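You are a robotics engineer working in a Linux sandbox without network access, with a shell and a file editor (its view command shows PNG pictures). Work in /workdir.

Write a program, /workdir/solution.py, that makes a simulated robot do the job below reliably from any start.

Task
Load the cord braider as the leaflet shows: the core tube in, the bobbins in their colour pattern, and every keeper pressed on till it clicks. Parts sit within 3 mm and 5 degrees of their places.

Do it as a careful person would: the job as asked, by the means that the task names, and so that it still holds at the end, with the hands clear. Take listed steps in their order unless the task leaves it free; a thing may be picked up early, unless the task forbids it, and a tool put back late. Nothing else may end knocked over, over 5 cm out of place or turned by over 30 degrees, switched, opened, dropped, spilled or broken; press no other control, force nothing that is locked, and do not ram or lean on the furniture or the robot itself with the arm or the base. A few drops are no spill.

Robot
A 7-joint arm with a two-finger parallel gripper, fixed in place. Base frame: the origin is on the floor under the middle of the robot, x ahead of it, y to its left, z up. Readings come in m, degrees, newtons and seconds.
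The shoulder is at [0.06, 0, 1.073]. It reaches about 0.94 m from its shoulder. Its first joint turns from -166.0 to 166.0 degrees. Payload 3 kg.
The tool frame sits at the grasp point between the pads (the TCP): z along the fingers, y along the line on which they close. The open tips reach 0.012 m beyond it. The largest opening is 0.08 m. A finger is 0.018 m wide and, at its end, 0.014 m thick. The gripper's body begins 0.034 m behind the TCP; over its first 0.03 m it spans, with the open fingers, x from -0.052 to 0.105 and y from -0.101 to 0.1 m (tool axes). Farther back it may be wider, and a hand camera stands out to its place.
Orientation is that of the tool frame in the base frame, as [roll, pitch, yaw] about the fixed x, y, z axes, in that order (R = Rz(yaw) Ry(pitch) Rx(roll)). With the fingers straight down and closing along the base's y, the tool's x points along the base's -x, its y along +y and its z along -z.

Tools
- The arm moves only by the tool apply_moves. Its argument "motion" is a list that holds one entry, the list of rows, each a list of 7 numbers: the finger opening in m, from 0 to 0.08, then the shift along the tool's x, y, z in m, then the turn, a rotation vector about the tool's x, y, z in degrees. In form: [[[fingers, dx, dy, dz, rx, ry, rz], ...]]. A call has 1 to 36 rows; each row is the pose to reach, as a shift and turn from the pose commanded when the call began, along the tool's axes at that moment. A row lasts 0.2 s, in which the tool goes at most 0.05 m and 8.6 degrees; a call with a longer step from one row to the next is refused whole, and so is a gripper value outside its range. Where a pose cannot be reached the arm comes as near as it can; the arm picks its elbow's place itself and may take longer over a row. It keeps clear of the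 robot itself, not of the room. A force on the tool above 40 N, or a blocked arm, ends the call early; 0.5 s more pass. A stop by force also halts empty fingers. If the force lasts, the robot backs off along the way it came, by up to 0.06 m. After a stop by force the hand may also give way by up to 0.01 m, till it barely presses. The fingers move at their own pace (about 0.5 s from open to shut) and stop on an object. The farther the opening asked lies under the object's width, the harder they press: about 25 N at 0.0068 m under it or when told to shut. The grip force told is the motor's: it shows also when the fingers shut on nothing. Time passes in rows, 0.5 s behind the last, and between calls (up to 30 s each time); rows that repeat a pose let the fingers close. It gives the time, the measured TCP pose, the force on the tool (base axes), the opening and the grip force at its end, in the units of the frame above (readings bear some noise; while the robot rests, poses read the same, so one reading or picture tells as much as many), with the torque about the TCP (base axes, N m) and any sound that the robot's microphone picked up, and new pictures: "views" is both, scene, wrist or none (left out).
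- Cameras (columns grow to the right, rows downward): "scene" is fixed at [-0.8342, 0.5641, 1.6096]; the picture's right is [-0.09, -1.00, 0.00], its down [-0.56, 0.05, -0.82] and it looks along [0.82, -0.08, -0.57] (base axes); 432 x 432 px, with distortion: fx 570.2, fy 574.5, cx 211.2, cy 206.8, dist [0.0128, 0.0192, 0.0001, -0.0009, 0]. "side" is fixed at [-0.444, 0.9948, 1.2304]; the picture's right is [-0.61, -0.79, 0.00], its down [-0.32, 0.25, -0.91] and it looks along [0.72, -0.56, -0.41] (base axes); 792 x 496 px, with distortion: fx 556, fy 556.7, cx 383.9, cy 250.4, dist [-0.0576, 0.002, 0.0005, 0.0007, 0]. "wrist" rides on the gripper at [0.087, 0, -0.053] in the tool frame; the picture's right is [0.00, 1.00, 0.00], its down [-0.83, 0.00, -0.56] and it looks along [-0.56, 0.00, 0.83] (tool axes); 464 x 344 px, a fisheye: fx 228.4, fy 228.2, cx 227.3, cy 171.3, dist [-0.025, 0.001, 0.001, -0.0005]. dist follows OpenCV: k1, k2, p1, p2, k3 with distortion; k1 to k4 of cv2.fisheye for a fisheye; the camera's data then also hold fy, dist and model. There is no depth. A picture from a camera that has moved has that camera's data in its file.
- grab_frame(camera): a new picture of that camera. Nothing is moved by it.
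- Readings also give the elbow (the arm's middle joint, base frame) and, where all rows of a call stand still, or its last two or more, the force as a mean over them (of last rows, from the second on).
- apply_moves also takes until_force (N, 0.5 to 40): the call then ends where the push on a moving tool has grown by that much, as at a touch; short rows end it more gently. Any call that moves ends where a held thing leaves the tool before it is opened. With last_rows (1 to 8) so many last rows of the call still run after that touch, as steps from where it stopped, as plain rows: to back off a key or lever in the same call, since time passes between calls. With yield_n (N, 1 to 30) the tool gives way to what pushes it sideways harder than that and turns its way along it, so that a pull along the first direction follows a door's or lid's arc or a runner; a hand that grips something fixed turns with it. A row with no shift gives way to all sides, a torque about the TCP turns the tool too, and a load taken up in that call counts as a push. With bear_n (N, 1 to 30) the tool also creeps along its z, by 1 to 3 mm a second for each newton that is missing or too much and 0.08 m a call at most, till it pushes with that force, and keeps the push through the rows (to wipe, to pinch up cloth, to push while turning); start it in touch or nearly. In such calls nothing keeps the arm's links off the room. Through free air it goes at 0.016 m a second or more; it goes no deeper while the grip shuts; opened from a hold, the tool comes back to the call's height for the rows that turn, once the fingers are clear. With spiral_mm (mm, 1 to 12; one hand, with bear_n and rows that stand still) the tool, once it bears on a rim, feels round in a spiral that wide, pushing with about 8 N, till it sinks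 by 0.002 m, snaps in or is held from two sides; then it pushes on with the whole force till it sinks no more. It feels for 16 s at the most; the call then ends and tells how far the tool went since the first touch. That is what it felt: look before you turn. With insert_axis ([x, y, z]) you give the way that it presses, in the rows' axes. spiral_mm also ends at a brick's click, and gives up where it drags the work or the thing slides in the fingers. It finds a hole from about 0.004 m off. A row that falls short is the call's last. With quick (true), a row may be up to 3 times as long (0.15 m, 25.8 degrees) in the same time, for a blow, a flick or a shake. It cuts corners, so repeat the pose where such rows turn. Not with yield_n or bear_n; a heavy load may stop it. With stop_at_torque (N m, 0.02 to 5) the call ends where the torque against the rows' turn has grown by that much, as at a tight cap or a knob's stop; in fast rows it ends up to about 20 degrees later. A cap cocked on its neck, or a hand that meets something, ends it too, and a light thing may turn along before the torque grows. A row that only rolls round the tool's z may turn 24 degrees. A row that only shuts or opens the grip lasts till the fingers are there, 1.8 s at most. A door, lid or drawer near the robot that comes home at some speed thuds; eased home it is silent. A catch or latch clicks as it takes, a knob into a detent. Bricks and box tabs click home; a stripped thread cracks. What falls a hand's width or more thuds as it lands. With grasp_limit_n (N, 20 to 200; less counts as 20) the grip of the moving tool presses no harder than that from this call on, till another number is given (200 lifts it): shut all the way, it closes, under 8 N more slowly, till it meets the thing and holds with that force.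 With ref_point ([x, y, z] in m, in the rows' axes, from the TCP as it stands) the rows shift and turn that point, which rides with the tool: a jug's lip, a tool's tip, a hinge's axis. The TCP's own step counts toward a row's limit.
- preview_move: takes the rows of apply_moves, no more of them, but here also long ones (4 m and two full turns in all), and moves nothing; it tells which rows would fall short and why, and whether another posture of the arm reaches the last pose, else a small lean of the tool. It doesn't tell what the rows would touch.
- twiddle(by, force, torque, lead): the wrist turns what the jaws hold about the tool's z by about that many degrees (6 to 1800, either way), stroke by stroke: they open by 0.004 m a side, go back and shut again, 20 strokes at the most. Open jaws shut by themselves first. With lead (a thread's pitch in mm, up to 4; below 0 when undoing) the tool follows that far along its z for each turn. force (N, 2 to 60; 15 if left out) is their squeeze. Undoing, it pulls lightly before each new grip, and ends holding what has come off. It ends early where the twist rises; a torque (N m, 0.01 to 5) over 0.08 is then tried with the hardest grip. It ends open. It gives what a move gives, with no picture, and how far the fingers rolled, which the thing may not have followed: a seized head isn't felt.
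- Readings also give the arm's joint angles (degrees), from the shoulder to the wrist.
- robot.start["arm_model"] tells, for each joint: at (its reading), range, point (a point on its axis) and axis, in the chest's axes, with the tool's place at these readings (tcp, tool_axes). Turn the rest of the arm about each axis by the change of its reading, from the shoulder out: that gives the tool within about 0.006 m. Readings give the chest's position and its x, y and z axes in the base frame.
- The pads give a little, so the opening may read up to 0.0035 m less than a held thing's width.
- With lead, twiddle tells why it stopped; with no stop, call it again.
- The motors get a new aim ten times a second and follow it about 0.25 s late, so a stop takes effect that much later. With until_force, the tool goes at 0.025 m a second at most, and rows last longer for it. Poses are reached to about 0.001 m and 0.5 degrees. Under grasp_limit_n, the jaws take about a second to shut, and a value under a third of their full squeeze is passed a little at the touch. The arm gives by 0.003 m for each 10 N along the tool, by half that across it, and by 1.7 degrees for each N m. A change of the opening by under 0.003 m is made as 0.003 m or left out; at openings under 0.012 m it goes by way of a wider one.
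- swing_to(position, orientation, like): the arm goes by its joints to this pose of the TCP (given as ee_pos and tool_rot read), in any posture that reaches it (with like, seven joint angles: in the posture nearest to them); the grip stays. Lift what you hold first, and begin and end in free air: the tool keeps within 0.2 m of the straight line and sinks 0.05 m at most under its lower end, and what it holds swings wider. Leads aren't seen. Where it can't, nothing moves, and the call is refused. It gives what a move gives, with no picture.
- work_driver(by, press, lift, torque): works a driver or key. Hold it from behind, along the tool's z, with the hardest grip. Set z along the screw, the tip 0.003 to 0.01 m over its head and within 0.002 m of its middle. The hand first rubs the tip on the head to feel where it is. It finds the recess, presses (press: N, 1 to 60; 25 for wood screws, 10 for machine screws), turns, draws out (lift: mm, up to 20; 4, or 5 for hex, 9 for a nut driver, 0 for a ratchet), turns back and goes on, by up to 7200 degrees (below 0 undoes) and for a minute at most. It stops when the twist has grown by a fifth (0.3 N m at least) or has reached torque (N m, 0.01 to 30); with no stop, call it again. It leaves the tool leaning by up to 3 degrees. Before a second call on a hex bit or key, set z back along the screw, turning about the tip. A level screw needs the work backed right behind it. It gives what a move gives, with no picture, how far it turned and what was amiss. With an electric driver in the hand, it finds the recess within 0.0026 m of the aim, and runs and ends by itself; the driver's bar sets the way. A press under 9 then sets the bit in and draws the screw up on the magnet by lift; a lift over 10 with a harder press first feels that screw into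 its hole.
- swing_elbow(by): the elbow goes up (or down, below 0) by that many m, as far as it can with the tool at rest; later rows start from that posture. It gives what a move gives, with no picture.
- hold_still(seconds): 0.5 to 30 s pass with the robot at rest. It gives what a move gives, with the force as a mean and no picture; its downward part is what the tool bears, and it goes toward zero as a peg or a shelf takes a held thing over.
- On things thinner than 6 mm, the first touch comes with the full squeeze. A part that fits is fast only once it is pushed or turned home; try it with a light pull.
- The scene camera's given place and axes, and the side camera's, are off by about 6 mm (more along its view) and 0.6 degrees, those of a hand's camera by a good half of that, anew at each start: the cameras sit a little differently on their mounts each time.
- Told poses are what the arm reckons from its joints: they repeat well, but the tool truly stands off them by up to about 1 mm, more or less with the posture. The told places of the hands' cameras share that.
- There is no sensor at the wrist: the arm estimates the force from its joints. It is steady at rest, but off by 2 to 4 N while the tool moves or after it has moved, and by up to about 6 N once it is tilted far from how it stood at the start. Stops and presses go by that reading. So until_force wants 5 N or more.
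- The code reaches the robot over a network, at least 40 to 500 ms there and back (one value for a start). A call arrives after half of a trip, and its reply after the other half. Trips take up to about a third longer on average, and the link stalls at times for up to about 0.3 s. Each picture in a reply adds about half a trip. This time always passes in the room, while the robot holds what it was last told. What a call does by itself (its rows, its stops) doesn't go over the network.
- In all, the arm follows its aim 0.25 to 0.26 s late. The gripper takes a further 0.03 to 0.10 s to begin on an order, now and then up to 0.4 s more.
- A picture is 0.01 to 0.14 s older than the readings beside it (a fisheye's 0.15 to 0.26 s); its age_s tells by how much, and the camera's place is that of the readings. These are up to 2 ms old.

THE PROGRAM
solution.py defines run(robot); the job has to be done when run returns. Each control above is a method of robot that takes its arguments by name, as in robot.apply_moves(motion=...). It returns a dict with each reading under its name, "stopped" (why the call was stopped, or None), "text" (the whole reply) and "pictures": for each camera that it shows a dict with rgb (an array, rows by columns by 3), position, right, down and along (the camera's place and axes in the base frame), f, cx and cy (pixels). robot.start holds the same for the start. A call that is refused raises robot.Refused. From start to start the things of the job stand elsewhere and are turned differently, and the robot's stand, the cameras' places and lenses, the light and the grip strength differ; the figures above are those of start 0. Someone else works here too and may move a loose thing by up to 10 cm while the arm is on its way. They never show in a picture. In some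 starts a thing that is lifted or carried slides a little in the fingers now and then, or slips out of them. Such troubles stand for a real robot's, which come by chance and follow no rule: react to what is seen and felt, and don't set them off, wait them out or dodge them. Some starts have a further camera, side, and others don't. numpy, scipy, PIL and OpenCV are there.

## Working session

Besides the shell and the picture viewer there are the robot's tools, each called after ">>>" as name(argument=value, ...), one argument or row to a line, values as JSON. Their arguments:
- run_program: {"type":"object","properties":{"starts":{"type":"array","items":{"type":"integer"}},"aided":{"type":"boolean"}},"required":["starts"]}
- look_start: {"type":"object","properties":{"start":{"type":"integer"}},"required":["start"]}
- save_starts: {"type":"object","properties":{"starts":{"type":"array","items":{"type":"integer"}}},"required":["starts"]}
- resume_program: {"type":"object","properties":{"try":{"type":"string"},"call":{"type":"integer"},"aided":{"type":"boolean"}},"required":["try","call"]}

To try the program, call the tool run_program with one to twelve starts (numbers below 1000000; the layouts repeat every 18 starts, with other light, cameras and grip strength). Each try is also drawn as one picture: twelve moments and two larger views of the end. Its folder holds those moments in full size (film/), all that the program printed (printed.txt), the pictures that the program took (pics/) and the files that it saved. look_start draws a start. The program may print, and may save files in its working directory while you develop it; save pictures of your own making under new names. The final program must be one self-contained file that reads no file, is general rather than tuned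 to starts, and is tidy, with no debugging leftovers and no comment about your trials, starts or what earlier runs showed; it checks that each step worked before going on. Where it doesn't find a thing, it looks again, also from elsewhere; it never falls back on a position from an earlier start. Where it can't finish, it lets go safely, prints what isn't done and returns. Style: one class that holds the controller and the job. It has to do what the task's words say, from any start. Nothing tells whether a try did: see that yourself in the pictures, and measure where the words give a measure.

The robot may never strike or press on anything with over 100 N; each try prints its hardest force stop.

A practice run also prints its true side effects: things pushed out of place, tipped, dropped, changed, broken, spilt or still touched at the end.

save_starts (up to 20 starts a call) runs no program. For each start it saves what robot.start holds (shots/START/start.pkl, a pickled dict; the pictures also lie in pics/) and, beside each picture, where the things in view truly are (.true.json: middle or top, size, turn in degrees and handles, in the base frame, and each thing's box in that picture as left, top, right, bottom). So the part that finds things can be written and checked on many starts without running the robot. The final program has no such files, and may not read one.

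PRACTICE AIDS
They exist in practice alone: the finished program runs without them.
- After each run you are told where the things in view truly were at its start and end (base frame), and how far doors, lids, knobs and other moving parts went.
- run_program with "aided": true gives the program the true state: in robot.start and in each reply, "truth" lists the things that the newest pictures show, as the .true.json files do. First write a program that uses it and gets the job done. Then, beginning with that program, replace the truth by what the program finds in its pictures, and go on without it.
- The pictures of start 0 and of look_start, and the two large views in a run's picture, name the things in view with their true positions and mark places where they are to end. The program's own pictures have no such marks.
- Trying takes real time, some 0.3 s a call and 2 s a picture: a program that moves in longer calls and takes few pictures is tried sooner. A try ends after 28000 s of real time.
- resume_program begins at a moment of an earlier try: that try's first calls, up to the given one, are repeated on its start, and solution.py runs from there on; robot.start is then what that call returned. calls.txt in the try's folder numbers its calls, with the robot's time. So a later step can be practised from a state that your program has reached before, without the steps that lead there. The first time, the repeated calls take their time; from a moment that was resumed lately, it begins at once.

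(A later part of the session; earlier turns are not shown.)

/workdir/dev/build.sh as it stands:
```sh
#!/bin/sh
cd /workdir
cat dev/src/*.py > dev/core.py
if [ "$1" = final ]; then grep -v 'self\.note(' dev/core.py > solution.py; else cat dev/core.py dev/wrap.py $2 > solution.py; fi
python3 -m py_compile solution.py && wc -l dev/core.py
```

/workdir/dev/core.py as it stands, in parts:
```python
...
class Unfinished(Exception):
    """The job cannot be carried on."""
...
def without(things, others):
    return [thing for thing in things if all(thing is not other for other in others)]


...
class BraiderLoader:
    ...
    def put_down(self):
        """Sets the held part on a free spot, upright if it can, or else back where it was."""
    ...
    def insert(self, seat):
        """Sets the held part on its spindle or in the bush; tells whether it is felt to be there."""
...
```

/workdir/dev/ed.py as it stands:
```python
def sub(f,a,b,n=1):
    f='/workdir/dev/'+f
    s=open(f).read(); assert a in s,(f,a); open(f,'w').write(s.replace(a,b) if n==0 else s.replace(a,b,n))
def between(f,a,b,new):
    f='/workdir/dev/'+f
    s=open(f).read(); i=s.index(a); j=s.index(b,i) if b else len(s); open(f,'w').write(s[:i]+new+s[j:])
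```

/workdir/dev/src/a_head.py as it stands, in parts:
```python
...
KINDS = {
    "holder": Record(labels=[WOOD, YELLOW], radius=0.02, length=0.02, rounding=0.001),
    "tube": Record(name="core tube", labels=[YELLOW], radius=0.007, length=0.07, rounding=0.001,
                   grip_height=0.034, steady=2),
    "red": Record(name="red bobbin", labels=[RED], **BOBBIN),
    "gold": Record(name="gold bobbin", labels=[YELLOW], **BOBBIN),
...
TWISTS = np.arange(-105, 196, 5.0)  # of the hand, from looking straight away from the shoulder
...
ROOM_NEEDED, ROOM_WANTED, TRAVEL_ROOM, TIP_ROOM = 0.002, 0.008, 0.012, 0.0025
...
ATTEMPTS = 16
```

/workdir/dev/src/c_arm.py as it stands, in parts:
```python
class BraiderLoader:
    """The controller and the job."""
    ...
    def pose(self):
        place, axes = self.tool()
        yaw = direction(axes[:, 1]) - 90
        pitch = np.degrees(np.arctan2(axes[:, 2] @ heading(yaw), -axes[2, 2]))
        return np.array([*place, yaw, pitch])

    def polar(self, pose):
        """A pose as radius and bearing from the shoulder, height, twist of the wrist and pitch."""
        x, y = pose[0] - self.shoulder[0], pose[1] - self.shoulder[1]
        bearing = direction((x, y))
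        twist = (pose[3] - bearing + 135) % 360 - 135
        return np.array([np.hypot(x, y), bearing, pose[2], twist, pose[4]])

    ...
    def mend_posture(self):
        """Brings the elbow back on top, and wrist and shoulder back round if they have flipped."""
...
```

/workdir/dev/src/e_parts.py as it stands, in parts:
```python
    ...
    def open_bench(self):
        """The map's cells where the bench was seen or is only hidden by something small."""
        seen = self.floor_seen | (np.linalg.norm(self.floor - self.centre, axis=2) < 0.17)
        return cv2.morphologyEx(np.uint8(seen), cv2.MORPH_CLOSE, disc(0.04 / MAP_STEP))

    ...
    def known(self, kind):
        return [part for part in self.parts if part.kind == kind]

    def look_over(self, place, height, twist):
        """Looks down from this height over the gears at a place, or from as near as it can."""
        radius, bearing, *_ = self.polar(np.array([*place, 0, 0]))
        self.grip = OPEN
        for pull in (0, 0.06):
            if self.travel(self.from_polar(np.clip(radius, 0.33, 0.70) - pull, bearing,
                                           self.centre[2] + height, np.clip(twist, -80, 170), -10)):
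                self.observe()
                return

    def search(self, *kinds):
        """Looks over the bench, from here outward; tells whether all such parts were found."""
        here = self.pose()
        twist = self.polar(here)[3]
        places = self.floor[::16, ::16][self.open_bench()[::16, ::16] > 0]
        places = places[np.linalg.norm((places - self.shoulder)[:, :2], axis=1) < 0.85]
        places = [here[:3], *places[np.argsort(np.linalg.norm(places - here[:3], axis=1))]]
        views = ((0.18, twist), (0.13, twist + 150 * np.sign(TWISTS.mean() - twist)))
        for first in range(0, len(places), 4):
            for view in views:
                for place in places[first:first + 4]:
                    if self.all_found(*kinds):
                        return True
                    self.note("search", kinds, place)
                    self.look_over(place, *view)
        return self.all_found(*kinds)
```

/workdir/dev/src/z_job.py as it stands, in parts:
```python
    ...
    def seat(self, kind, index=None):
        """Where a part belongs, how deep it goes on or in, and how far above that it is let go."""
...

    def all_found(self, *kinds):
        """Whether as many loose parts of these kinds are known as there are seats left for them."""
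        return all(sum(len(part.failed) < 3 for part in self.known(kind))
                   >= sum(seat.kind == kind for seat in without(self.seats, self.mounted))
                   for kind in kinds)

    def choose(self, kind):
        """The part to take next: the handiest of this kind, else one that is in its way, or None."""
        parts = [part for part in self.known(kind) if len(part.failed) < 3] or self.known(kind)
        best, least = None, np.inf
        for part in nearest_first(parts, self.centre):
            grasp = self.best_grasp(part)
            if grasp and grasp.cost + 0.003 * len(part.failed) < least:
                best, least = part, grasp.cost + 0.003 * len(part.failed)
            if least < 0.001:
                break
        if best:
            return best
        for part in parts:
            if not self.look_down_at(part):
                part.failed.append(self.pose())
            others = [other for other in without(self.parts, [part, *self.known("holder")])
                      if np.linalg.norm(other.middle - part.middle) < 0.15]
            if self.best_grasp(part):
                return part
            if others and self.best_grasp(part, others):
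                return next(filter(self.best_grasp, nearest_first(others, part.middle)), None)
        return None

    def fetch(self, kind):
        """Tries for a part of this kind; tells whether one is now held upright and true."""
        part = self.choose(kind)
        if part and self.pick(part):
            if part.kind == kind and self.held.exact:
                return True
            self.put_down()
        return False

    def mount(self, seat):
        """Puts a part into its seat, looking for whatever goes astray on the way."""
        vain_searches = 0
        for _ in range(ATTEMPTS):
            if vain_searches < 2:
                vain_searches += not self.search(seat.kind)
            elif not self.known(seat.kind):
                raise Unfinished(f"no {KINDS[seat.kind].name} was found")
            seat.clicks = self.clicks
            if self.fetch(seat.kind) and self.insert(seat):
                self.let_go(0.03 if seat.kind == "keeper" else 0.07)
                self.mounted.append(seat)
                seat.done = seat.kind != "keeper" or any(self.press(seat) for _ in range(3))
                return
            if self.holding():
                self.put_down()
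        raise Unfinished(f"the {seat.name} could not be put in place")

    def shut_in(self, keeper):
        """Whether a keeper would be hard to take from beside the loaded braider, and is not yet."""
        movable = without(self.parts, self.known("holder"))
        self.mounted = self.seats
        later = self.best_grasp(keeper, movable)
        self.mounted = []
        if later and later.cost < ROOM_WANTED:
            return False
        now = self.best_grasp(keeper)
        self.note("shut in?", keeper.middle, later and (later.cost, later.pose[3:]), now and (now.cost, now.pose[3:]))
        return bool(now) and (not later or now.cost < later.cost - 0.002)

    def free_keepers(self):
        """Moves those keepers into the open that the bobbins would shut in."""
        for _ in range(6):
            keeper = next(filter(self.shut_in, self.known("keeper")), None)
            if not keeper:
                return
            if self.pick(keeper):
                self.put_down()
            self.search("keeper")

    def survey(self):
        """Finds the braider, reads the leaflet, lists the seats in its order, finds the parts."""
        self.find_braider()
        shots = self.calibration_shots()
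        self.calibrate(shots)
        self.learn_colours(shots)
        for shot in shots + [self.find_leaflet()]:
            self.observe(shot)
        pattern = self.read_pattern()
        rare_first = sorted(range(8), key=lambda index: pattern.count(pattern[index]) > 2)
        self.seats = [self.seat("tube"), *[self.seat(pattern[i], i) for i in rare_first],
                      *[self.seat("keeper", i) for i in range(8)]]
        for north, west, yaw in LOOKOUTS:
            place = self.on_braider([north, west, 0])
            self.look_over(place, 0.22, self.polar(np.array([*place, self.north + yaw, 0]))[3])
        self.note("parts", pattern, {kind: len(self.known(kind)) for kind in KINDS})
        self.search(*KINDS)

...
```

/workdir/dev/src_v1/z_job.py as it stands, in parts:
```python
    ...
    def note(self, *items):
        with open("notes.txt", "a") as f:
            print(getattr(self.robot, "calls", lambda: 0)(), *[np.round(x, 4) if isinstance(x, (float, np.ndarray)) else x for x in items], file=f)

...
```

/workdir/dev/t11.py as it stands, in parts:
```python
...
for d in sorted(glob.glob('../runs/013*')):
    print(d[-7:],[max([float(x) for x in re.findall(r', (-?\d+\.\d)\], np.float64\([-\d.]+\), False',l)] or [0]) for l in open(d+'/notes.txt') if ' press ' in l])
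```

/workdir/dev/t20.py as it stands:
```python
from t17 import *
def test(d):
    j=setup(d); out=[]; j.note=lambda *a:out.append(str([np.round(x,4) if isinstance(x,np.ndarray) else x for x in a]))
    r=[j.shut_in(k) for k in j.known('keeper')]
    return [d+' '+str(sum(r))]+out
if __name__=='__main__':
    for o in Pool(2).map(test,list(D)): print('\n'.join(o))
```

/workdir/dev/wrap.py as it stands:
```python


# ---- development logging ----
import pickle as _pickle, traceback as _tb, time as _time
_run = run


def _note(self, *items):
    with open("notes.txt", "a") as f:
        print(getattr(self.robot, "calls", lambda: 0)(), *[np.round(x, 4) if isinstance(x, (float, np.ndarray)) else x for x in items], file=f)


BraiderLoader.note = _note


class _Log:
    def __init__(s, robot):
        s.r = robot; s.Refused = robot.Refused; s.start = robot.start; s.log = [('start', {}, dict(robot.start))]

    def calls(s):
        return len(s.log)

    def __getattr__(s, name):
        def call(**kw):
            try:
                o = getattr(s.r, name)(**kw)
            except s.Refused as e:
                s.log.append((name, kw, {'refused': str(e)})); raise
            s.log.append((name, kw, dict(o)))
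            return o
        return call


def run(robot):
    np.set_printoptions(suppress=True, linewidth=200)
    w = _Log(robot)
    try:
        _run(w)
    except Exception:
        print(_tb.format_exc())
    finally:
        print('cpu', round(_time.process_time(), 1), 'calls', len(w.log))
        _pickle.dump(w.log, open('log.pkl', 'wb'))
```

```bash
cd /workdir/dev; cat > /tmp/e6.py <<'E'
import sys; sys.path.insert(0,'/workdir/dev')
from ed import *
f='src/e_parts.py'
between(f,'    def search(',None,'''    def search(self, enough, count=None):
        """Looks down from here, then from so many places round about, until enough() holds."""
        here = self.pose()[:3]
        places = self.floor[::16, ::16][self.open_bench()[::16, ::16] > 0]
        places = places[np.linalg.norm((places - self.shoulder)[:, :2], axis=1) < 0.85]
        places = [here, *places[np.argsort(np.linalg.norm(places - here, axis=1))][:count]]
        twist = self.polar(self.pose())[3]
        views = ((0.18, twist), (0.13, twist + 150 * np.sign(TWISTS.mean() - twist)))
        for first in range(0, len(places), 4):
            for view in views:
                for place in places[first:first + 4]:
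                    if enough():
                        return True
                    self.note("search", place, view)
                    self.look_over(place, *view)
        return bool(enough())

''')
sub(f,'''    def look_over(''','''    def trusted(self, kind):
        return [part for part in self.known(kind) if len(part.failed) < 3]

    def look_over(''')
f='src/z_job.py'
between(f,'    def all_found','        best, least','''    def all_found(self):
        """Whether a loose part is known for each empty seat."""
        kinds = [seat.kind for seat in without(self.seats, self.mounted)]
        return all(len(self.trusted(kind)) >= kinds.count(kind) for kind in kinds)

    def choose(self, kind):
        """The part to take next: the handiest of this kind, else one that is in its way, or None."""
        parts = self.trusted(kind) or self.known(kind)
''')
between(f,'    def mount(','            seat.clicks','''    def mount(self, seat):
        """Puts a part into its seat, looking for whatever goes astray on the way."""
        vain_searches = 0
        for _ in range(ATTEMPTS):
            if vain_searches < 2:
                vain_searches += not self.search(lambda: self.trusted(seat.kind))
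            elif not self.known(seat.kind):
                raise Unfinished(f"no {KINDS[seat.kind].name} was found")
''')
sub(f,'''                self.put_down()
        raise Unfinished(f"the {seat.name}''','''                self.put_down()
            self.search(self.all_found, 1)
        raise Unfinished(f"the {seat.name}''')
sub(f,'if later and later.cost < ROOM_WANTED:','if later and later.cost < 0.005:')
sub(f,'now.cost < later.cost - 0.002','now.cost < later.cost - 0.0015')
sub(f,'self.search("keeper")','self.search(self.all_found, 1)')
sub(f,'self.search(*KINDS)','self.search(self.all_found)')
E
python3 /tmp/e6.py && ./build.sh; OMP_NUM_THREADS=1 timeout 560 python3 t20.py | sed 's/np.float64//g; s/array//g' | cut -c1-200 | grep -v " 0$"
cat > /workdir/dev/x_swing.py <<'E'


def _run(robot):
    j = BraiderLoader(robot) if 'pictures' in robot.start and 'wrist' in robot.start['pictures'] and 'arm_model' in robot.start else None
    if j is None:
        j = BraiderLoader.__new__(BraiderLoader); j.robot = robot; j.reading = robot.start; j.clicks = 0; j.shoulder = np.array([0.06, 0, 1.073])
    j.grip = 0.03; j.bench = 0.74
    t = j.reading['t']
    j.mend_posture()
    print(j.reading['t'] - t, j.reading['text'][:300])
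    print(open('notes.txt').read())
E
./build.sh dev dev/x_swing.py; sed -n '394,398p' ../runs/014_start22/calls.txt | cut -c1-120
```

```text
1470 dev/core.py
013_start12 1
['shut in?', ([0.2826, 0.4068, 0.7481]), ((0.007016077619605465), ([21.30680001, 25.        ])), ((0.00300110593621375), ([61.30680001, 10.        ]))]
013_start14 1
['shut in?', ([ 0.3678, -0.1069,  0.7478]), ((0.00833998195902562), ([-64.13435244,  25.        ])), ((0.0043497922427112555), ([145.86564756,  -5.        ]))]
013_start22 2
['shut in?', ([0.3209, 0.231 , 0.748 ]), ((0.010207935455494066), ([41.48866361, 25.        ])), ((0.005050044796351835), ([61.48866361, 10.        ]))]
['shut in?', ([0.5875, 0.4512, 0.748 ]), ((0.007537886630949425), ([65.52399812,  0.        ])), ((0.0036339972910657526), ([55.52399812,  0.        ]))]
1470 dev/core.py
394 865.7 s apply_moves
395 867.0 s apply_moves
396 867.4 s preview_move
397 867.8 s preview_move
398 868.2 s preview_move
```

>>> resume_program(
  try="014_start22",
  call=395,
)

```text
start 22: the program ran to its end; ended at 876 s after 2 calls; force stops 0; side effects: none; picture: runs/015_start22/film.png
truly, at the start (base frame, m): red bobbin middle [0.272, 0.565, 0.766], turned 92.0 degrees; gold bobbin middle [0.38, 0.632, 0.766], turned 117.0 degrees; red bobbin middle [0.248, 0.33, 0.766], turned 101.0 degrees; white bobbin middle [0.315, 0.499, 0.766], turned 33.0 degrees; red bobbin middle [0.426, 0.591, 0.766], turned 109.0 degrees; red bobbin middle [0.215, 0.431, 0.766], turned -95.0 degrees; gold bobbin middle [0.284, 0.407, 0.766], turned 76.0 degrees; red bobbin middle [0.142, 0.648, 0.766], turned 141.0 degrees; brass core tube middle [0.744, 0.157, 0.775], turned -45.0 degrees; bobbin keeper middle [0.666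, 0.154, 0.748], turned -88.0 degrees; bobbin keeper middle [0.564, 0.174, 0.748], turned 39.0 degrees; bobbin keeper middle [0.837, 0.243, 0.748], turned -2.0 degrees; bobbin keeper middle [0.588, 0.451, 0.748], turned 57.0 degrees; bobbin keeper middle [0.578, 0.122, 0.748], turned 115.0 degrees; bobbin keeper middle [0.714, 0.21, 0.748], turned -44.0 degrees; bobbin keeper middle [0.321, 0.231, 0.748], turned 85.0 degrees
truly, at the end (base frame, m): red bobbin middle [0.367, 0.255, 0.822], turned 46.0 degrees; gold bobbin middle [0.443, 0.268, 0.822], turned 89.0 degrees; red bobbin middle [0.52, 0.406, 0.822], turned 83.0 degrees; white bobbin middle [0.505, 0.331, 0.822], turned 6.0 degrees; red bobbin middle [0.38, 0.33, 0.822], turned 97.0 degrees; red bobbin middle [0.444, 0.393, 0.822], turned -119.0 degrees; gold bobbin middle [0.368, 0.407, 0.822], turned 68.0 degrees; red bobbin middle [0.52, 0.254, 0.822], turned 68.0 degrees; brass core tube middle [0.444, 0.33, 0.793], turned -42.0 degrees; bobbin keeper middle [0.38, 0.33, 0.858], turned -57.0 degrees; bobbin keeper middle [0.519, 0.406, 0.858], turned 71.0 degrees; bobbin keeper middle [0.443, 0.267, 0.858], turned -4.0 degrees; bobbin keeper middle [0.587, 0.451, 0.748], turned 57.0 degrees; bobbin keeper middle [0.368, 0.406, 0.858], turned 154.0 degrees; bobbin keeper middle [0.368, 0.255, 0.858], turned -23.0 degrees; bobbin keeper middle [0.519, 0.255, 0.86], turned 87.0 degrees
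8.600000000000023 t: 875.6
ee_pos: [0.4279, 0.2031, 1.0605]
tool_rot: [179.8, -0.1, -151.0]
wrist_force: [0.6, -1.2, 0.9]
torque: [0.16, 0.03, 0.02]
opening: 0.0286
finger_force: 0.0
joint angles: [27.9, -21.3, 0.9, 142.7, 0.6, 58.7, -0.6]
elbow: [0.0259, -0.0171, 1.3969]
chest position: [-0.0001, 0.0002, 1.0729]
che
1 flipped [ 0.5197 28.9325  0.8996 -0.0903 25.0001] [4.0, 21.9, 35.0, 120.2, 136.7, -21.5, -136.6]
2   raised [ 0.4503 28.9842  0.9897 -0.1417 25.1001] [-46.8, 5.5, 80.6, 127.5, 164.8, -27.2, -164.2]
3   swung [ 0.4202 28.901   1.0605  0.0987 -0.1   ] [27.9, -21.3, 0.9, 142.7, 0.6, 58.7, -0.6] None

cpu 0.8 calls 3
```

```bash
cd /workdir/dev; ./build.sh; tail -5 ../solution.py
cat > summ.py <<'E'
# one line per start of a run + the notable notes
import sys,glob,re,os
run=sys.argv[1]; pat=sys.argv[2] if len(sys.argv)>2 else 'lost|flipped|search|unconfirmed|unreachable|in the way|put down|shut in|looked down|enter False'
for d in sorted(glob.glob(f'/workdir/runs/{run}_start*'),key=lambda d:int(d.split('start')[-1])):
    N=open(d+'/notes.txt').read().split('\n'); out=[]
    for l in N:
        m=re.match(r'(\d+) +('+pat+r')\b ?(\w*)',l)
        if m:
            k=m.group(2)+(' '+m.group(3) if m.group(2) in('lost','put down','looked down') else '')
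            if out and out[-1][1]==k: out[-1][2]+=1
            else: out.append([m.group(1),k,1])
    print(os.path.basename(d),'; '.join(f'{i} {k}'+(f' x{n}' if n>1 else '') for i,k,n in out)[:700])
E
```

```text
1470 dev/core.py
    except Exception:
        print(_tb.format_exc())
    finally:
        print('cpu', round(_time.process_time(), 1), 'calls', len(w.log))
        _pickle.dump(w.log, open('log.pkl', 'wb'))
```

>>> run_program(
  starts=[14,22,25,26,27,28,29,30,31,32,33,34],
  aided=true,
)

```text
start 14: the program ran to its end; ended at 816 s after 523 calls; force stops 0; side effects: bobbin on the floor; picture: runs/016_start14/film.png
truly, at the start (base frame, m): red bobbin middle [0.723, -0.106, 0.766], turned 70.0 degrees; gold bobbin middle [0.669, -0.216, 0.766], turned -49.0 degrees; red bobbin middle [0.459, -0.063, 0.766], turned 141.0 degrees; white bobbin middle [0.568, 0.018, 0.766], turned -100.0 degrees; red bobbin middle [0.698, 0.197, 0.766], turned 141.0 degrees; red bobbin middle [0.803, -0.136, 0.766], turned -113.0 degrees; gold bobbin middle [0.839, -0.006, 0.766], turned 115.0 degrees; red bobbin middle [0.69, -0.045, 0.766], turned -7.0 degrees; brass core tube middle [0.299, -0.532, 0.775], turned -135.0 degrees; bobbin keeper middle [0.478, -0.405, 0.748], turned 147.0 degrees; bobbin keeper middle [0.54, -0.448, 0.748], turned 175.0 degrees; bobbin keeper middle [0.289, -0.381, 0.748], turned -122.0 degrees; bobbin keeper middle [0.174, -0.325, 0.748], turned 12.0 degrees; bobbin keeper middle [0.368, -0.109, 0.748], turned 20.0 degrees; bobbin keeper middle [0.292, -0.203, 0.748], turned -79.0 degrees; bobbin keeper middle [0.198, -0.534, 0.748], turned 169.0 degrees
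truly, at the end (base frame, m): red bobbin middle [0.547, -0.307, 0.822], turned 46.0 degrees; gold bobbin middle [0.548, -0.156, 0.822], turned -47.0 degrees; red bobbin middle [0.506, -0.573, 0.017], turned -178.0 degrees; white bobbin middle [0.472, -0.294, 0.822], turned -138.0 degrees; red bobbin middle [0.396, -0.155, 0.822], turned 113.0 degrees; red bobbin middle [0.472, -0.168, 0.822], turned -126.0 degrees; gold bobbin middle [0.409, -0.231, 0.822], turned 80.0 degrees; red bobbin middle [0.535, -0.231, 0.822], turned -9.0 degrees; brass core tube middle [0.471, -0.231, 0.793], turned -54.0 degrees; bobbin keeper middle [0.289, -0.381, 0.748], turned -122.0 degrees; bobbin keeper middle [0.174, -0.325, 0.748], turned 12.0 degrees; bobbin keeper middle [0.071, -0.451, 0.748], turned 41.0 degrees; bobbin keeper middle [0.292, -0.203, 0.748], turned -79.0 degrees; bobbin keeper middle [0.198, -0.534, 0.748], turned 169.0 degrees; blue plug middle [0.861, 0.302, 0.747], turned -44.0 degrees; red plug middle [0.911, 0.237, 0.747], turned 135.0 degrees
Stopped: no red bobbin was found.
Not done: red bobbin on the east spindle, keeper on the north spindle, keeper on the north-west spindle, keeper on the west spindle, keeper on the south-west spindle, keeper on the south spindle, keeper on the south-east spindle, keeper on the east spindle, keeper on the north-east spindle.
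cpu 83.5 calls 524

start 22: the program ran to its end; ended at 964 s after 494 calls; force stops 0; side effects: none; picture: runs/016_start22/film.png
truly, at the start (base frame, m): red bobbin middle [0.272, 0.565, 0.766], turned 92.0 degrees; gold bobbin middle [0.38, 0.632, 0.766], turned 117.0 degrees; red bobbin middle [0.248, 0.33, 0.766], turned 101.0 degrees; white bobbin middle [0.315, 0.499, 0.766], turned 33.0 degrees; red bobbin middle [0.426, 0.591, 0.766], turned 109.0 degrees; red bobbin middle [0.215, 0.431, 0.766], turned -95.0 degrees; gold bobbin middle [0.284, 0.407, 0.766], turned 76.0 degrees; red bobbin middle [0.142, 0.648, 0.766], turned 141.0 degrees; brass core tube middle [0.744, 0.157, 0.775], turned -45.0 degrees; bobbin keeper middle [0.666, 0.154, 0.748], turned -88.0 degrees; bobbin keeper middle [0.564, 0.174, 0.748], turned 39.0 degrees; bobbin keeper middle [0.837, 0.243, 0.748], turned -2.0 degrees; bobbin keeper middle [0.588, 0.451, 0.748], turned 57.0 degrees; bobbin keeper middle [0.578, 0.122, 0.748], turned 115.0 degrees; bobbin keeper middle [0.714, 0.21, 0.748], turned -44.0 degrees; bobbin keeper middle [0.321, 0.231, 0.748], turned 85.0 degrees
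truly, at the end (base frame, m): red bobbin middle [0.368, 0.255, 0.822], turned 47.0 degrees; gold bobbin middle [0.443, 0.267, 0.822], turned 89.0 degrees; red bobbin middle [0.519, 0.406, 0.822], turned 84.0 degrees; white bobbin middle [0.507, 0.33, 0.822], turned 6.0 degrees; red bobbin middle [0.381, 0.33, 0.822], turned 97.0 degrees; red bobbin middle [0.443, 0.393, 0.822], turned -120.0 degrees; gold bobbin middle [0.368, 0.406, 0.822], turned 67.0 degrees; red bobbin middle [0.519, 0.254, 0.822], turned 63.0 degrees; brass core tube middle [0.444, 0.33, 0.793], turned -42.0 degrees; bobbin keeper middle [0.38, 0.33, 0.858], turned -52.0 degrees; bobbin keeper middle [0.443, 0.393, 0.858], turned 45.0 degrees; bobbin keeper middle [0.506, 0.33, 0.858], turned 13.0 degrees; bobbin keeper middle [0.519, 0.255, 0.858], turned 47.0 degrees; bobbin keeper middle [0.368, 0.406, 0.858], turned 155.0 degrees; bobbin keeper middle [0.368, 0.255, 0.858], turned -23.0 degrees; bobbin keeper middle [0.443, 0.267, 0.858], turned 78.0 degrees
The braider is loaded.
cpu 64.3 calls 495

start 25: the program ran to its end; ended at 742 s after 487 calls; force stops 0; side effects: none; picture: runs/016_start25/film.png
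truly, at the start (base frame, m): red bobbin middle [0.573, 0.039, 0.766], turned 153.0 degrees; gold bobbin middle [0.575, 0.17, 0.766], turned -44.0 degrees; red bobbin middle [0.684, -0.177, 0.766], turned 118.0 degrees; white bobbin middle [0.68, 0.039, 0.766], turned 179.0 degrees; red bobbin middle [0.686, -0.087, 0.766], turned 65.0 degrees; red bobbin middle [0.459, 0.022, 0.766], turned 35.0 degrees; gold bobbin middle [0.498, -0.055, 0.766], turned -134.0 degrees; red bobbin middle [0.351, -0.059, 0.766], turned -157.0 degrees; brass core tube middle [0.228, -0.532, 0.775], turned -135.0 degrees; bobbin keeper middle [0.405, -0.432, 0.748], turned 53.0 degrees; bobbin keeper middle [0.338, -0.426, 0.748], turned -60.0 degrees; bobbin keeper middle [0.184, -0.372, 0.748], turned -97.0 degrees; bobbin keeper middle [0.362, -0.482, 0.748], turned -108.0 degrees; bobbin keeper middle [0.056, -0.391, 0.748], turned 127.0 degrees; bobbin keeper middle [0.238, -0.455, 0.748], turned -144.0 degrees; bobbin keeper middle [0.603, -0.114, 0.748], turned 166.0 degrees
truly, at the end (base frame, m): red bobbin middle [0.326, -0.155, 0.822], turned 144.0 degrees; gold bobbin middle [0.477, -0.155, 0.822], turned -83.0 degrees; red bobbin middle [0.326, -0.306, 0.822], turned 133.0 degrees; white bobbin middle [0.401, -0.294, 0.822], turned 135.0 degrees; red bobbin middle [0.401, -0.169, 0.822], turned 25.0 degrees; red bobbin middle [0.463, -0.232, 0.822], turned 26.0 degrees; gold bobbin middle [0.338, -0.232, 0.822], turned -164.0 degrees; red bobbin middle [0.477, -0.307, 0.822], turned -172.0 degrees; brass core tube middle [0.401, -0.232, 0.793], turned -136.0 degrees; bobbin keeper middle [0.477, -0.307, 0.858], turned 68.0 degrees; bobbin keeper middle [0.464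, -0.231, 0.858], turned -30.0 degrees; bobbin keeper middle [0.338, -0.231, 0.858], turned -65.0 degrees; bobbin keeper middle [0.325, -0.156, 0.858], turned -80.0 degrees; bobbin keeper middle [0.401, -0.294, 0.858], turned 177.0 degrees; bobbin keeper middle [0.325, -0.307, 0.858], turned -121.0 degrees; bobbin keeper middle [0.401, -0.168, 0.858], turned 152.0 degrees
The braider is loaded.
cpu 28.4 calls 488

start 26: the program ran to its end; ended at 807 s after 440 calls; force stops 0; side effects: none; picture: runs/016_start26/film.png
truly, at the start (base frame, m): red bobbin middle [0.637, 0.383, 0.766], turned 57.0 degrees; gold bobbin middle [0.504, 0.212, 0.766], turned 33.0 degrees; red bobbin middle [0.472, 0.339, 0.766], turned -179.0 degrees; white bobbin middle [0.801, 0.313, 0.766], turned 31.0 degrees; red bobbin middle [0.554, 0.309, 0.766], turned 135.0 degrees; red bobbin middle [0.784, 0.138, 0.766], turned -62.0 degrees; gold bobbin middle [0.657, 0.479, 0.766], turned -158.0 degrees; red bobbin middle [0.623, 0.262, 0.766], turned -143.0 degrees; brass core tube middle [0.687, -0.265, 0.775], turned -90.0 degrees; bobbin keeper middle [0.506, -0.064, 0.748], turned -63.0 degrees; bobbin keeper middle [0.537, -0.297, 0.748], turned 148.0 degrees; bobbin keeper middle [0.559, -0.125, 0.748], turned -67.0 degrees; bobbin keeper middle [0.595, -0.246, 0.748], turned 150.0 degrees; bobbin keeper middle [0.803, 0.014, 0.748], turned -13.0 degrees; bobbin keeper middle [0.47, -0.318, 0.748], turned 141.0 degrees; bobbin keeper middle [0.497, -0.131, 0.748], turned -135.0 degrees
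truly, at the end (base frame, m): red bobbin middle [0.598, -0.038, 0.822], turned 44.0 degrees; gold bobbin middle [0.597, 0.177, 0.822], turned 28.0 degrees; red bobbin middle [0.489, 0.07, 0.822], turned 151.0 degrees; white bobbin middle [0.642, 0.025, 0.822], turned 11.0 degrees; red bobbin middle [0.553, 0.114, 0.822], turned 110.0 degrees; red bobbin middle [0.641, 0.114, 0.822], turned -66.0 degrees; gold bobbin middle [0.553, 0.025, 0.822], turned 165.0 degrees; red bobbin middle [0.705, 0.07, 0.822], turned -161.0 degrees; brass core tube middle [0.596, 0.07, 0.793], turned -95.0 degrees; bobbin keeper middle [0.704, 0.07, 0.858], turned -49.0 degrees; bobbin keeper middle [0.597, -0.037, 0.858], turned 176.0 degrees; bobbin keeper middle [0.642, 0.114, 0.858], turned -42.0 degrees; bobbin keeper middle [0.552, 0.025, 0.858], turned 177.0 degrees; bobbin keeper middle [0.597, 0.177, 0.858], turned 4.0 degrees; bobbin keeper middle [0.642, 0.025, 0.858], turned -177.0 degrees; bobbin keeper middle [0.552, 0.114, 0.858], turned -104.0 degrees
The braider is loaded.
cpu 27.0 calls 441

start 27: the program ran to its end; ended at 862 s after 450 calls; force stops 0; side effects: none; picture: runs/016_start27/film.png
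truly, at the start (base frame, m): red bobbin middle [0.234, 0.756, 0.766], turned -122.0 degrees; gold bobbin middle [0.327, 0.763, 0.766], turned 68.0 degrees; red bobbin middle [0.065, 0.702, 0.766], turned 156.0 degrees; white bobbin middle [0.203, 0.616, 0.766], turned -36.0 degrees; red bobbin middle [0.145, 0.691, 0.766], turned -161.0 degrees; red bobbin middle [0.453, 0.59, 0.766], turned -139.0 degrees; gold bobbin middle [0.238, 0.413, 0.766], turned 152.0 degrees; red bobbin middle [0.357, 0.614, 0.766], turned 126.0 degrees; brass core tube middle [0.709, 0.263, 0.775], turned -45.0 degrees; bobbin keeper middle [0.639, 0.371, 0.748], turned 76.0 degrees; bobbin keeper middle [0.311, 0.304, 0.748], turned -139.0 degrees; bobbin keeper middle [0.782, 0.131, 0.748], turned 154.0 degrees; bobbin keeper middle [0.549, 0.132, 0.748], turned -111.0 degrees; bobbin keeper middle [0.572, 0.222, 0.748], turned -83.0 degrees; bobbin keeper middle [0.546, 0.297, 0.748], turned 98.0 degrees; bobbin keeper middle [0.692, 0.091, 0.748], turned 88.0 degrees
truly, at the end (base frame, m): red bobbin middle [0.407, 0.499, 0.822], turned -147.0 degrees; gold bobbin middle [0.409, 0.373, 0.822], turned 57.0 degrees; red bobbin middle [0.332, 0.361, 0.822], turned 118.0 degrees; white bobbin middle [0.471, 0.436, 0.822], turned -65.0 degrees; red bobbin middle [0.346, 0.436, 0.822], turned 170.0 degrees; red bobbin middle [0.483, 0.36, 0.822], turned 178.0 degrees; gold bobbin middle [0.332, 0.511, 0.822], turned 147.0 degrees; red bobbin middle [0.484, 0.512, 0.822], turned 112.0 degrees; brass core tube middle [0.408, 0.437, 0.793], turned -51.0 degrees; bobbin keeper middle [0.332, 0.512, 0.858], turned 104.0 degrees; bobbin keeper middle [0.408, 0.373, 0.858], turned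 -159.0 degrees; bobbin keeper middle [0.471, 0.436, 0.858], turned -170.0 degrees; bobbin keeper middle [0.332, 0.361, 0.858], turned -73.0 degrees; bobbin keeper middle [0.345, 0.436, 0.858], turned -51.0 degrees; bobbin keeper middle [0.408, 0.499, 0.858], turned 119.0 degrees; bobbin keeper middle [0.484, 0.361, 0.858], turned 121.0 degrees
The braider is loaded.
cpu 72.3 calls 451

start 28: the program ran to its end; ended at 802 s after 439 calls; force stops 0; side effects: none; picture: runs/016_start28/film.png
truly, at the start (base frame, m): red bobbin middle [0.013, 0.713, 0.766], turned 15.0 degrees; gold bobbin middle [0.359, 0.73, 0.766], turned 23.0 degrees; red bobbin middle [0.221, 0.664, 0.766], turned -133.0 degrees; white bobbin middle [0.21, 0.814, 0.766], turned -153.0 degrees; red bobbin middle [0.122, 0.574, 0.766], turned -119.0 degrees; red bobbin middle [0.153, 0.504, 0.766], turned 102.0 degrees; gold bobbin middle [0.09, 0.783, 0.766], turned -144.0 degrees; red bobbin middle [0.204, 0.571, 0.766], turned -48.0 degrees; brass core tube middle [0.673, 0.299, 0.775], turned -45.0 degrees; bobbin keeper middle [0.467, 0.31, 0.748], turned -116.0 degrees; bobbin keeper middle [0.382, 0.306, 0.748], turned 112.0 degrees; bobbin keeper middle [0.774, 0.387, 0.748], turned -125.0 degrees; bobbin keeper middle [0.325, 0.295, 0.748], turned -93.0 degrees; bobbin keeper middle [0.577, 0.489, 0.748], turned 16.0 degrees; bobbin keeper middle [0.507, 0.328, 0.748], turned -130.0 degrees; bobbin keeper middle [0.333, 0.681, 0.748], turned 84.0 degrees
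truly, at the end (base frame, m): red bobbin middle [0.447, 0.396, 0.822], turned -12.0 degrees; gold bobbin middle [0.297, 0.547, 0.822], turned 22.0 degrees; red bobbin middle [0.31, 0.472, 0.822], turned -148.0 degrees; white bobbin middle [0.435, 0.471, 0.822], turned 171.0 degrees; red bobbin middle [0.297, 0.396, 0.822], turned -118.0 degrees; red bobbin middle [0.373, 0.535, 0.822], turned 108.0 degrees; gold bobbin middle [0.372, 0.409, 0.822], turned -179.0 degrees; red bobbin middle [0.449, 0.547, 0.822], turned -45.0 degrees; brass core tube middle [0.372, 0.472, 0.793], turned -54.0 degrees; bobbin keeper middle [0.297, 0.396, 0.858], turned -94.0 degrees; bobbin keeper middle [0.448, 0.547, 0.858], turned 124.0 degrees; bobbin keeper middle [0.435, 0.472, 0.858], turned -106.0 degrees; bobbin keeper middle [0.372, 0.535, 0.858], turned -80.0 degrees; bobbin keeper middle [0.372, 0.409, 0.858], turned 26.0 degrees; bobbin keeper middle [0.309, 0.472, 0.858], turned -106.0 degrees; bobbin keeper middle [0.448, 0.396, 0.858], turned 63.0 degrees
The braider is loaded.
cpu 25.2 calls 440

start 29: the program ran to its end; ended at 1065 s after 537 calls; force stops 0; side effects: none; picture: runs/016_start29/film.png
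truly, at the start (base frame, m): red bobbin middle [0.265, 0.419, 0.766], turned -99.0 degrees; gold bobbin middle [0.269, 0.533, 0.766], turned 129.0 degrees; red bobbin middle [0.213, 0.458, 0.766], turned -128.0 degrees; white bobbin middle [0.292, 0.33, 0.766], turned 110.0 degrees; red bobbin middle [0.137, 0.726, 0.766], turned -29.0 degrees; red bobbin middle [0.389, 0.766, 0.766], turned -56.0 degrees; gold bobbin middle [0.418, 0.595, 0.766], turned 0.0 degrees; red bobbin middle [0.305, 0.678, 0.766], turned -82.0 degrees; brass core tube middle [0.744, 0.228, 0.775], turned -45.0 degrees; bobbin keeper middle [0.576, 0.203, 0.748], turned -162.0 degrees; bobbin keeper middle [0.674, 0.174, 0.748], turned 86.0 degrees; bobbin keeper middle [0.751, 0.315, 0.748], turned -52.0 degrees; bobbin keeper middle [0.341, 0.288, 0.748], turned -12.0 degrees; bobbin keeper middle [0.456, 0.221, 0.748], turned -169.0 degrees; bobbin keeper middle [0.469, 0.153, 0.748], turned -125.0 degrees; bobbin keeper middle [0.625, 0.491, 0.748], turned -126.0 degrees
truly, at the end (base frame, m): red bobbin middle [0.519, 0.476, 0.822], turned -78.0 degrees; gold bobbin middle [0.443, 0.338, 0.822], turned -35.0 degrees; red bobbin middle [0.444, 0.464, 0.822], turned -145.0 degrees; white bobbin middle [0.506, 0.402, 0.822], turned 91.0 degrees; red bobbin middle [0.367, 0.325, 0.822], turned -86.0 degrees; red bobbin middle [0.519, 0.325, 0.822], turned -98.0 degrees; gold bobbin middle [0.368, 0.477, 0.822], turned 17.0 degrees; red bobbin middle [0.381, 0.401, 0.822], turned -101.0 degrees; brass core tube middle [0.443, 0.401, 0.793], turned -47.0 degrees; bobbin keeper middle [0.38, 0.401, 0.858], turned -132.0 degrees; bobbin keeper middle [0.519, 0.325, 0.858], turned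 104.0 degrees; bobbin keeper middle [0.443, 0.338, 0.858], turned -37.0 degrees; bobbin keeper middle [0.506, 0.401, 0.858], turned 13.0 degrees; bobbin keeper middle [0.519, 0.477, 0.858], turned -152.0 degrees; bobbin keeper middle [0.368, 0.325, 0.858], turned -98.0 degrees; bobbin keeper middle [0.443, 0.464, 0.858], turned -117.0 degrees
The braider is loaded.
cpu 72.2 calls 538

start 30: the program ran to its end; ended at 511 s after 289 calls; force stops 0; side effects: none; picture: runs/016_start30/film.png
truly, at the start (base frame, m): red bobbin middle [0.17, 0.687, 0.766], turned -46.0 degrees; gold bobbin middle [0.078, 0.665, 0.766], turned 120.0 degrees; red bobbin middle [0.137, 0.599, 0.766], turned -23.0 degrees; white bobbin middle [0.301, 0.721, 0.766], turned 97.0 degrees; red bobbin middle [0.396, 0.802, 0.766], turned 14.0 degrees; red bobbin middle [0.098, 0.738, 0.766], turned -27.0 degrees; gold bobbin middle [0.384, 0.696, 0.766], turned 35.0 degrees; red bobbin middle [0.249, 0.843, 0.766], turned 31.0 degrees; brass core tube middle [0.709, 0.334, 0.775], turned -45.0 degrees; bobbin keeper middle [0.348, 0.337, 0.748], turned 36.0 degrees; bobbin keeper middle [0.284, 0.406, 0.748], turned -39.0 degrees; bobbin keeper middle [0.744, 0.389, 0.748], turned -12.0 degrees; bobbin keeper middle [0.577, 0.563, 0.748], turned 172.0 degrees; bobbin keeper middle [0.774, 0.297, 0.748], turned -71.0 degrees; bobbin keeper middle [0.647, 0.357, 0.748], turned -63.0 degrees; bobbin keeper middle [0.64, 0.56, 0.748], turned -3.0 degrees
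truly, at the end (base frame, m): red bobbin middle [0.408, 0.57, 0.822], turned -44.0 degrees; gold bobbin middle [0.409, 0.444, 0.822], turned 83.0 degrees; red bobbin middle [0.484, 0.582, 0.822], turned -52.0 degrees; white bobbin middle [0.47, 0.507, 0.822], turned 164.0 degrees; red bobbin middle [0.437, 0.792, 0.757], turned 75.0 degrees; red bobbin middle [0.345, 0.507, 0.822], turned -53.0 degrees; gold bobbin middle [0.332, 0.583, 0.822], turned 36.0 degrees; red bobbin middle [0.332, 0.431, 0.822], turned 96.0 degrees; brass core tube middle [0.408, 0.507, 0.793], turned -57.0 degrees; bobbin keeper middle [0.348, 0.337, 0.748], turned 36.0 degrees; bobbin keeper middle [0.488, 0.247, 0.748], turned -10.0 degrees; bobbin keeper middle [0.744, 0.389, 0.748], turned -12.0 degrees; bobbin keeper middle [0.577, 0.563, 0.748], turned 172.0 degrees; bobbin keeper middle [0.774, 0.297, 0.748], turned -71.0 degrees; bobbin keeper middle [0.647, 0.357, 0.748], turned -63.0 degrees; bobbin keeper middle [0.64, 0.56, 0.748], turned -3.0 degrees
Stopped: the red bobbin on the east spindle could not be put in place.
Not done: red bobbin on the east spindle, keeper on the north spindle, keeper on the north-west spindle, keeper on the west spindle, keeper on the south-west spindle, keeper on the south spindle, keeper on the south-east spindle, keeper on the east spindle, keeper on the north-east spindle.
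cpu 42.0 calls 290

start 31: the program ran to its end; ended at 671 s after 430 calls; force stops 0; side effects: none; picture: runs/016_start31/film.png
truly, at the start (base frame, m): red bobbin middle [0.079, 0.641, 0.766], turned 47.0 degrees; gold bobbin middle [0.325, 0.694, 0.766], turned 157.0 degrees; red bobbin middle [0.097, 0.48, 0.766], turned -73.0 degrees; white bobbin middle [0.256, 0.658, 0.766], turned -95.0 degrees; red bobbin middle [0.129, 0.561, 0.766], turned -75.0 degrees; red bobbin middle [0.031, 0.591, 0.766], turned -164.0 degrees; gold bobbin middle [0.143, 0.806, 0.766], turned -160.0 degrees; red bobbin middle [0.19, 0.629, 0.766], turned -128.0 degrees; brass core tube middle [0.602, 0.299, 0.775], turned -45.0 degrees; bobbin keeper middle [0.503, 0.211, 0.748], turned -128.0 degrees; bobbin keeper middle [0.412, 0.26, 0.748], turned -11.0 degrees; bobbin keeper middle [0.299, 0.293, 0.748], turned -30.0 degrees; bobbin keeper middle [0.129, 0.428, 0.748], turned -60.0 degrees; bobbin keeper middle [0.503, 0.285, 0.748], turned 65.0 degrees; bobbin keeper middle [0.6, 0.226, 0.748], turned 172.0 degrees; bobbin keeper middle [0.48, 0.42, 0.748], turned 72.0 degrees
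truly, at the end (base frame, m): red bobbin middle [0.226, 0.396, 0.822], turned 28.0 degrees; gold bobbin middle [0.226, 0.548, 0.822], turned 160.0 degrees; red bobbin middle [0.239, 0.472, 0.822], turned -89.0 degrees; white bobbin middle [0.364, 0.472, 0.822], turned -113.0 degrees; red bobbin middle [0.302, 0.534, 0.822], turned -74.0 degrees; red bobbin middle [0.377, 0.396, 0.822], turned 166.0 degrees; gold bobbin middle [0.301, 0.409, 0.822], turned -178.0 degrees; red bobbin middle [0.377, 0.547, 0.822], turned -147.0 degrees; brass core tube middle [0.302, 0.472, 0.793], turned -1.0 degrees; bobbin keeper middle [0.377, 0.396, 0.858], turned -101.0 degrees; bobbin keeper middle [0.226, 0.396, 0.858], turned 19.0 degrees; bobbin keeper middle [0.302, 0.535, 0.858], turned -14.0 degrees; bobbin keeper middle [0.377, 0.547, 0.858], turned -81.0 degrees; bobbin keeper middle [0.302, 0.409, 0.858], turned 92.0 degrees; bobbin keeper middle [0.365, 0.472, 0.858], turned -152.0 degrees; bobbin keeper middle [0.226, 0.547, 0.858], turned 100.0 degrees
The braider is loaded.
cpu 24.9 calls 431

start 32: the program ran to its end; ended at 719 s after 444 calls; force stops 0; side effects: none; picture: runs/016_start32/film.png
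truly, at the start (base frame, m): red bobbin middle [0.723, -0.106, 0.766], turned 70.0 degrees; gold bobbin middle [0.669, -0.216, 0.766], turned -49.0 degrees; red bobbin middle [0.459, -0.063, 0.766], turned 141.0 degrees; white bobbin middle [0.568, 0.018, 0.766], turned -100.0 degrees; red bobbin middle [0.698, 0.197, 0.766], turned 141.0 degrees; red bobbin middle [0.803, -0.136, 0.766], turned -113.0 degrees; gold bobbin middle [0.839, -0.006, 0.766], turned 115.0 degrees; red bobbin middle [0.69, -0.045, 0.766], turned -7.0 degrees; brass core tube middle [0.299, -0.532, 0.775], turned -135.0 degrees; bobbin keeper middle [0.478, -0.405, 0.748], turned 147.0 degrees; bobbin keeper middle [0.54, -0.448, 0.748], turned 175.0 degrees; bobbin keeper middle [0.289, -0.381, 0.748], turned -122.0 degrees; bobbin keeper middle [0.174, -0.325, 0.748], turned 12.0 degrees; bobbin keeper middle [0.368, -0.109, 0.748], turned 20.0 degrees; bobbin keeper middle [0.292, -0.203, 0.748], turned -79.0 degrees; bobbin keeper middle [0.198, -0.534, 0.748], turned 169.0 degrees
truly, at the end (base frame, m): red bobbin middle [0.534, -0.231, 0.822], turned 53.0 degrees; gold bobbin middle [0.547, -0.155, 0.822], turned -40.0 degrees; red bobbin middle [0.548, -0.307, 0.822], turned 141.0 degrees; white bobbin middle [0.472, -0.294, 0.822], turned -139.0 degrees; red bobbin middle [0.395, -0.307, 0.822], turned 101.0 degrees; red bobbin middle [0.396, -0.155, 0.822], turned -109.0 degrees; gold bobbin middle [0.409, -0.231, 0.822], turned 78.0 degrees; red bobbin middle [0.472, -0.169, 0.822], turned -25.0 degrees; brass core tube middle [0.473, -0.231, 0.793], turned -53.0 degrees; bobbin keeper middle [0.547, -0.307, 0.858], turned 159.0 degrees; bobbin keeper middle [0.472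, -0.168, 0.858], turned -165.0 degrees; bobbin keeper middle [0.396, -0.155, 0.858], turned -88.0 degrees; bobbin keeper middle [0.409, -0.231, 0.858], turned 49.0 degrees; bobbin keeper middle [0.472, -0.294, 0.858], turned 94.0 degrees; bobbin keeper middle [0.535, -0.231, 0.858], turned -65.0 degrees; bobbin keeper middle [0.396, -0.307, 0.858], turned -159.0 degrees
The braider is loaded.
cpu 32.7 calls 445

start 33: the program ran to its end; ended at 730 s after 436 calls; force stops 0; side effects: none; picture: runs/016_start33/film.png
truly, at the start (base frame, m): red bobbin middle [0.194, 0.332, 0.766], turned 168.0 degrees; gold bobbin middle [0.395, 0.574, 0.766], turned 110.0 degrees; red bobbin middle [0.114, 0.547, 0.766], turned -126.0 degrees; white bobbin middle [0.23, 0.62, 0.766], turned 52.0 degrees; red bobbin middle [0.354, 0.481, 0.766], turned 83.0 degrees; red bobbin middle [0.004, 0.646, 0.766], turned 59.0 degrees; gold bobbin middle [-0.007, 0.515, 0.766], turned -164.0 degrees; red bobbin middle [0.573, 0.309, 0.766], turned -160.0 degrees; brass core tube middle [0.673, 0.157, 0.775], turned -45.0 degrees; bobbin keeper middle [0.533, 0.26, 0.748], turned -126.0 degrees; bobbin keeper middle [0.562, -0.035, 0.748], turned 141.0 degrees; bobbin keeper middle [0.53, 0.089, 0.748], turned 46.0 degrees; bobbin keeper middle [0.575, 0.042, 0.748], turned 13.0 degrees; bobbin keeper middle [0.48, 0.094, 0.748], turned 121.0 degrees; bobbin keeper middle [0.668, 0.289, 0.748], turned -91.0 degrees; bobbin keeper middle [0.472, 0.501, 0.748], turned 38.0 degrees
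truly, at the end (base frame, m): red bobbin middle [0.448, 0.406, 0.822], turned 168.0 degrees; gold bobbin middle [0.298, 0.406, 0.822], turned 111.0 degrees; red bobbin middle [0.31, 0.33, 0.822], turned -156.0 degrees; white bobbin middle [0.435, 0.33, 0.822], turned 18.0 degrees; red bobbin middle [0.448, 0.254, 0.822], turned 40.0 degrees; red bobbin middle [0.297, 0.254, 0.822], turned -9.0 degrees; gold bobbin middle [0.372, 0.268, 0.822], turned 139.0 degrees; red bobbin middle [0.373, 0.393, 0.822], turned -137.0 degrees; brass core tube middle [0.372, 0.33, 0.793], turned -42.0 degrees; bobbin keeper middle [0.448, 0.406, 0.858], turned -109.0 degrees; bobbin keeper middle [0.436, 0.33, 0.858], turned -174.0 degrees; bobbin keeper middle [0.297, 0.255, 0.858], turned 83.0 degrees; bobbin keeper middle [0.448, 0.255, 0.858], turned 41.0 degrees; bobbin keeper middle [0.31, 0.33, 0.858], turned 161.0 degrees; bobbin keeper middle [0.373, 0.267, 0.858], turned -76.0 degrees; bobbin keeper middle [0.297, 0.406, 0.858], turned 47.0 degrees
The braider is loaded.
cpu 40.1 calls 437

start 34: the program ran to its end; ended at 746 s after 482 calls; force stops 0; side effects: none; picture: runs/016_start34/film.png
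truly, at the start (base frame, m): red bobbin middle [0.599, 0.528, 0.766], turned 122.0 degrees; gold bobbin middle [0.518, 0.398, 0.766], turned -126.0 degrees; red bobbin middle [0.517, 0.591, 0.766], turned 156.0 degrees; white bobbin middle [0.766, 0.452, 0.766], turned -73.0 degrees; red bobbin middle [0.602, 0.659, 0.766], turned -150.0 degrees; red bobbin middle [0.736, 0.566, 0.766], turned -107.0 degrees; gold bobbin middle [0.725, 0.377, 0.766], turned 6.0 degrees; red bobbin middle [0.678, 0.464, 0.766], turned 141.0 degrees; brass core tube middle [0.737, -0.115, 0.775], turned -90.0 degrees; bobbin keeper middle [0.738, 0.017, 0.748], turned -78.0 degrees; bobbin keeper middle [0.553, -0.094, 0.748], turned -155.0 degrees; bobbin keeper middle [0.623, -0.156, 0.748], turned -12.0 degrees; bobbin keeper middle [0.808, -0.16, 0.748], turned -150.0 degrees; bobbin keeper middle [0.577, -0.009, 0.748], turned -45.0 degrees; bobbin keeper middle [0.681, 0.006, 0.748], turned -123.0 degrees; bobbin keeper middle [0.529, 0.089, 0.748], turned 56.0 degrees
truly, at the end (base frame, m): red bobbin middle [0.692, 0.264, 0.822], turned 116.0 degrees; gold bobbin middle [0.602, 0.176, 0.822], turned -122.0 degrees; red bobbin middle [0.603, 0.265, 0.822], turned 131.0 degrees; white bobbin middle [0.692, 0.176, 0.822], turned -81.0 degrees; red bobbin middle [0.54, 0.221, 0.822], turned -126.0 degrees; red bobbin middle [0.647, 0.112, 0.822], turned -56.0 degrees; gold bobbin middle [0.647, 0.327, 0.822], turned 4.0 degrees; red bobbin middle [0.755, 0.22, 0.822], turned 121.0 degrees; brass core tube middle [0.647, 0.22, 0.793], turned -20.0 degrees; bobbin keeper middle [0.647, 0.327, 0.858], turned -50.0 degrees; bobbin keeper middle [0.54, 0.22, 0.858], turned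 -123.0 degrees; bobbin keeper middle [0.602, 0.175, 0.858], turned 22.0 degrees; bobbin keeper middle [0.692, 0.175, 0.858], turned -123.0 degrees; bobbin keeper middle [0.603, 0.264, 0.858], turned -14.0 degrees; bobbin keeper middle [0.692, 0.264, 0.858], turned -106.0 degrees; bobbin keeper middle [0.754, 0.22, 0.858], turned 63.0 degrees
The braider is loaded.
cpu 34.1 calls 483
```

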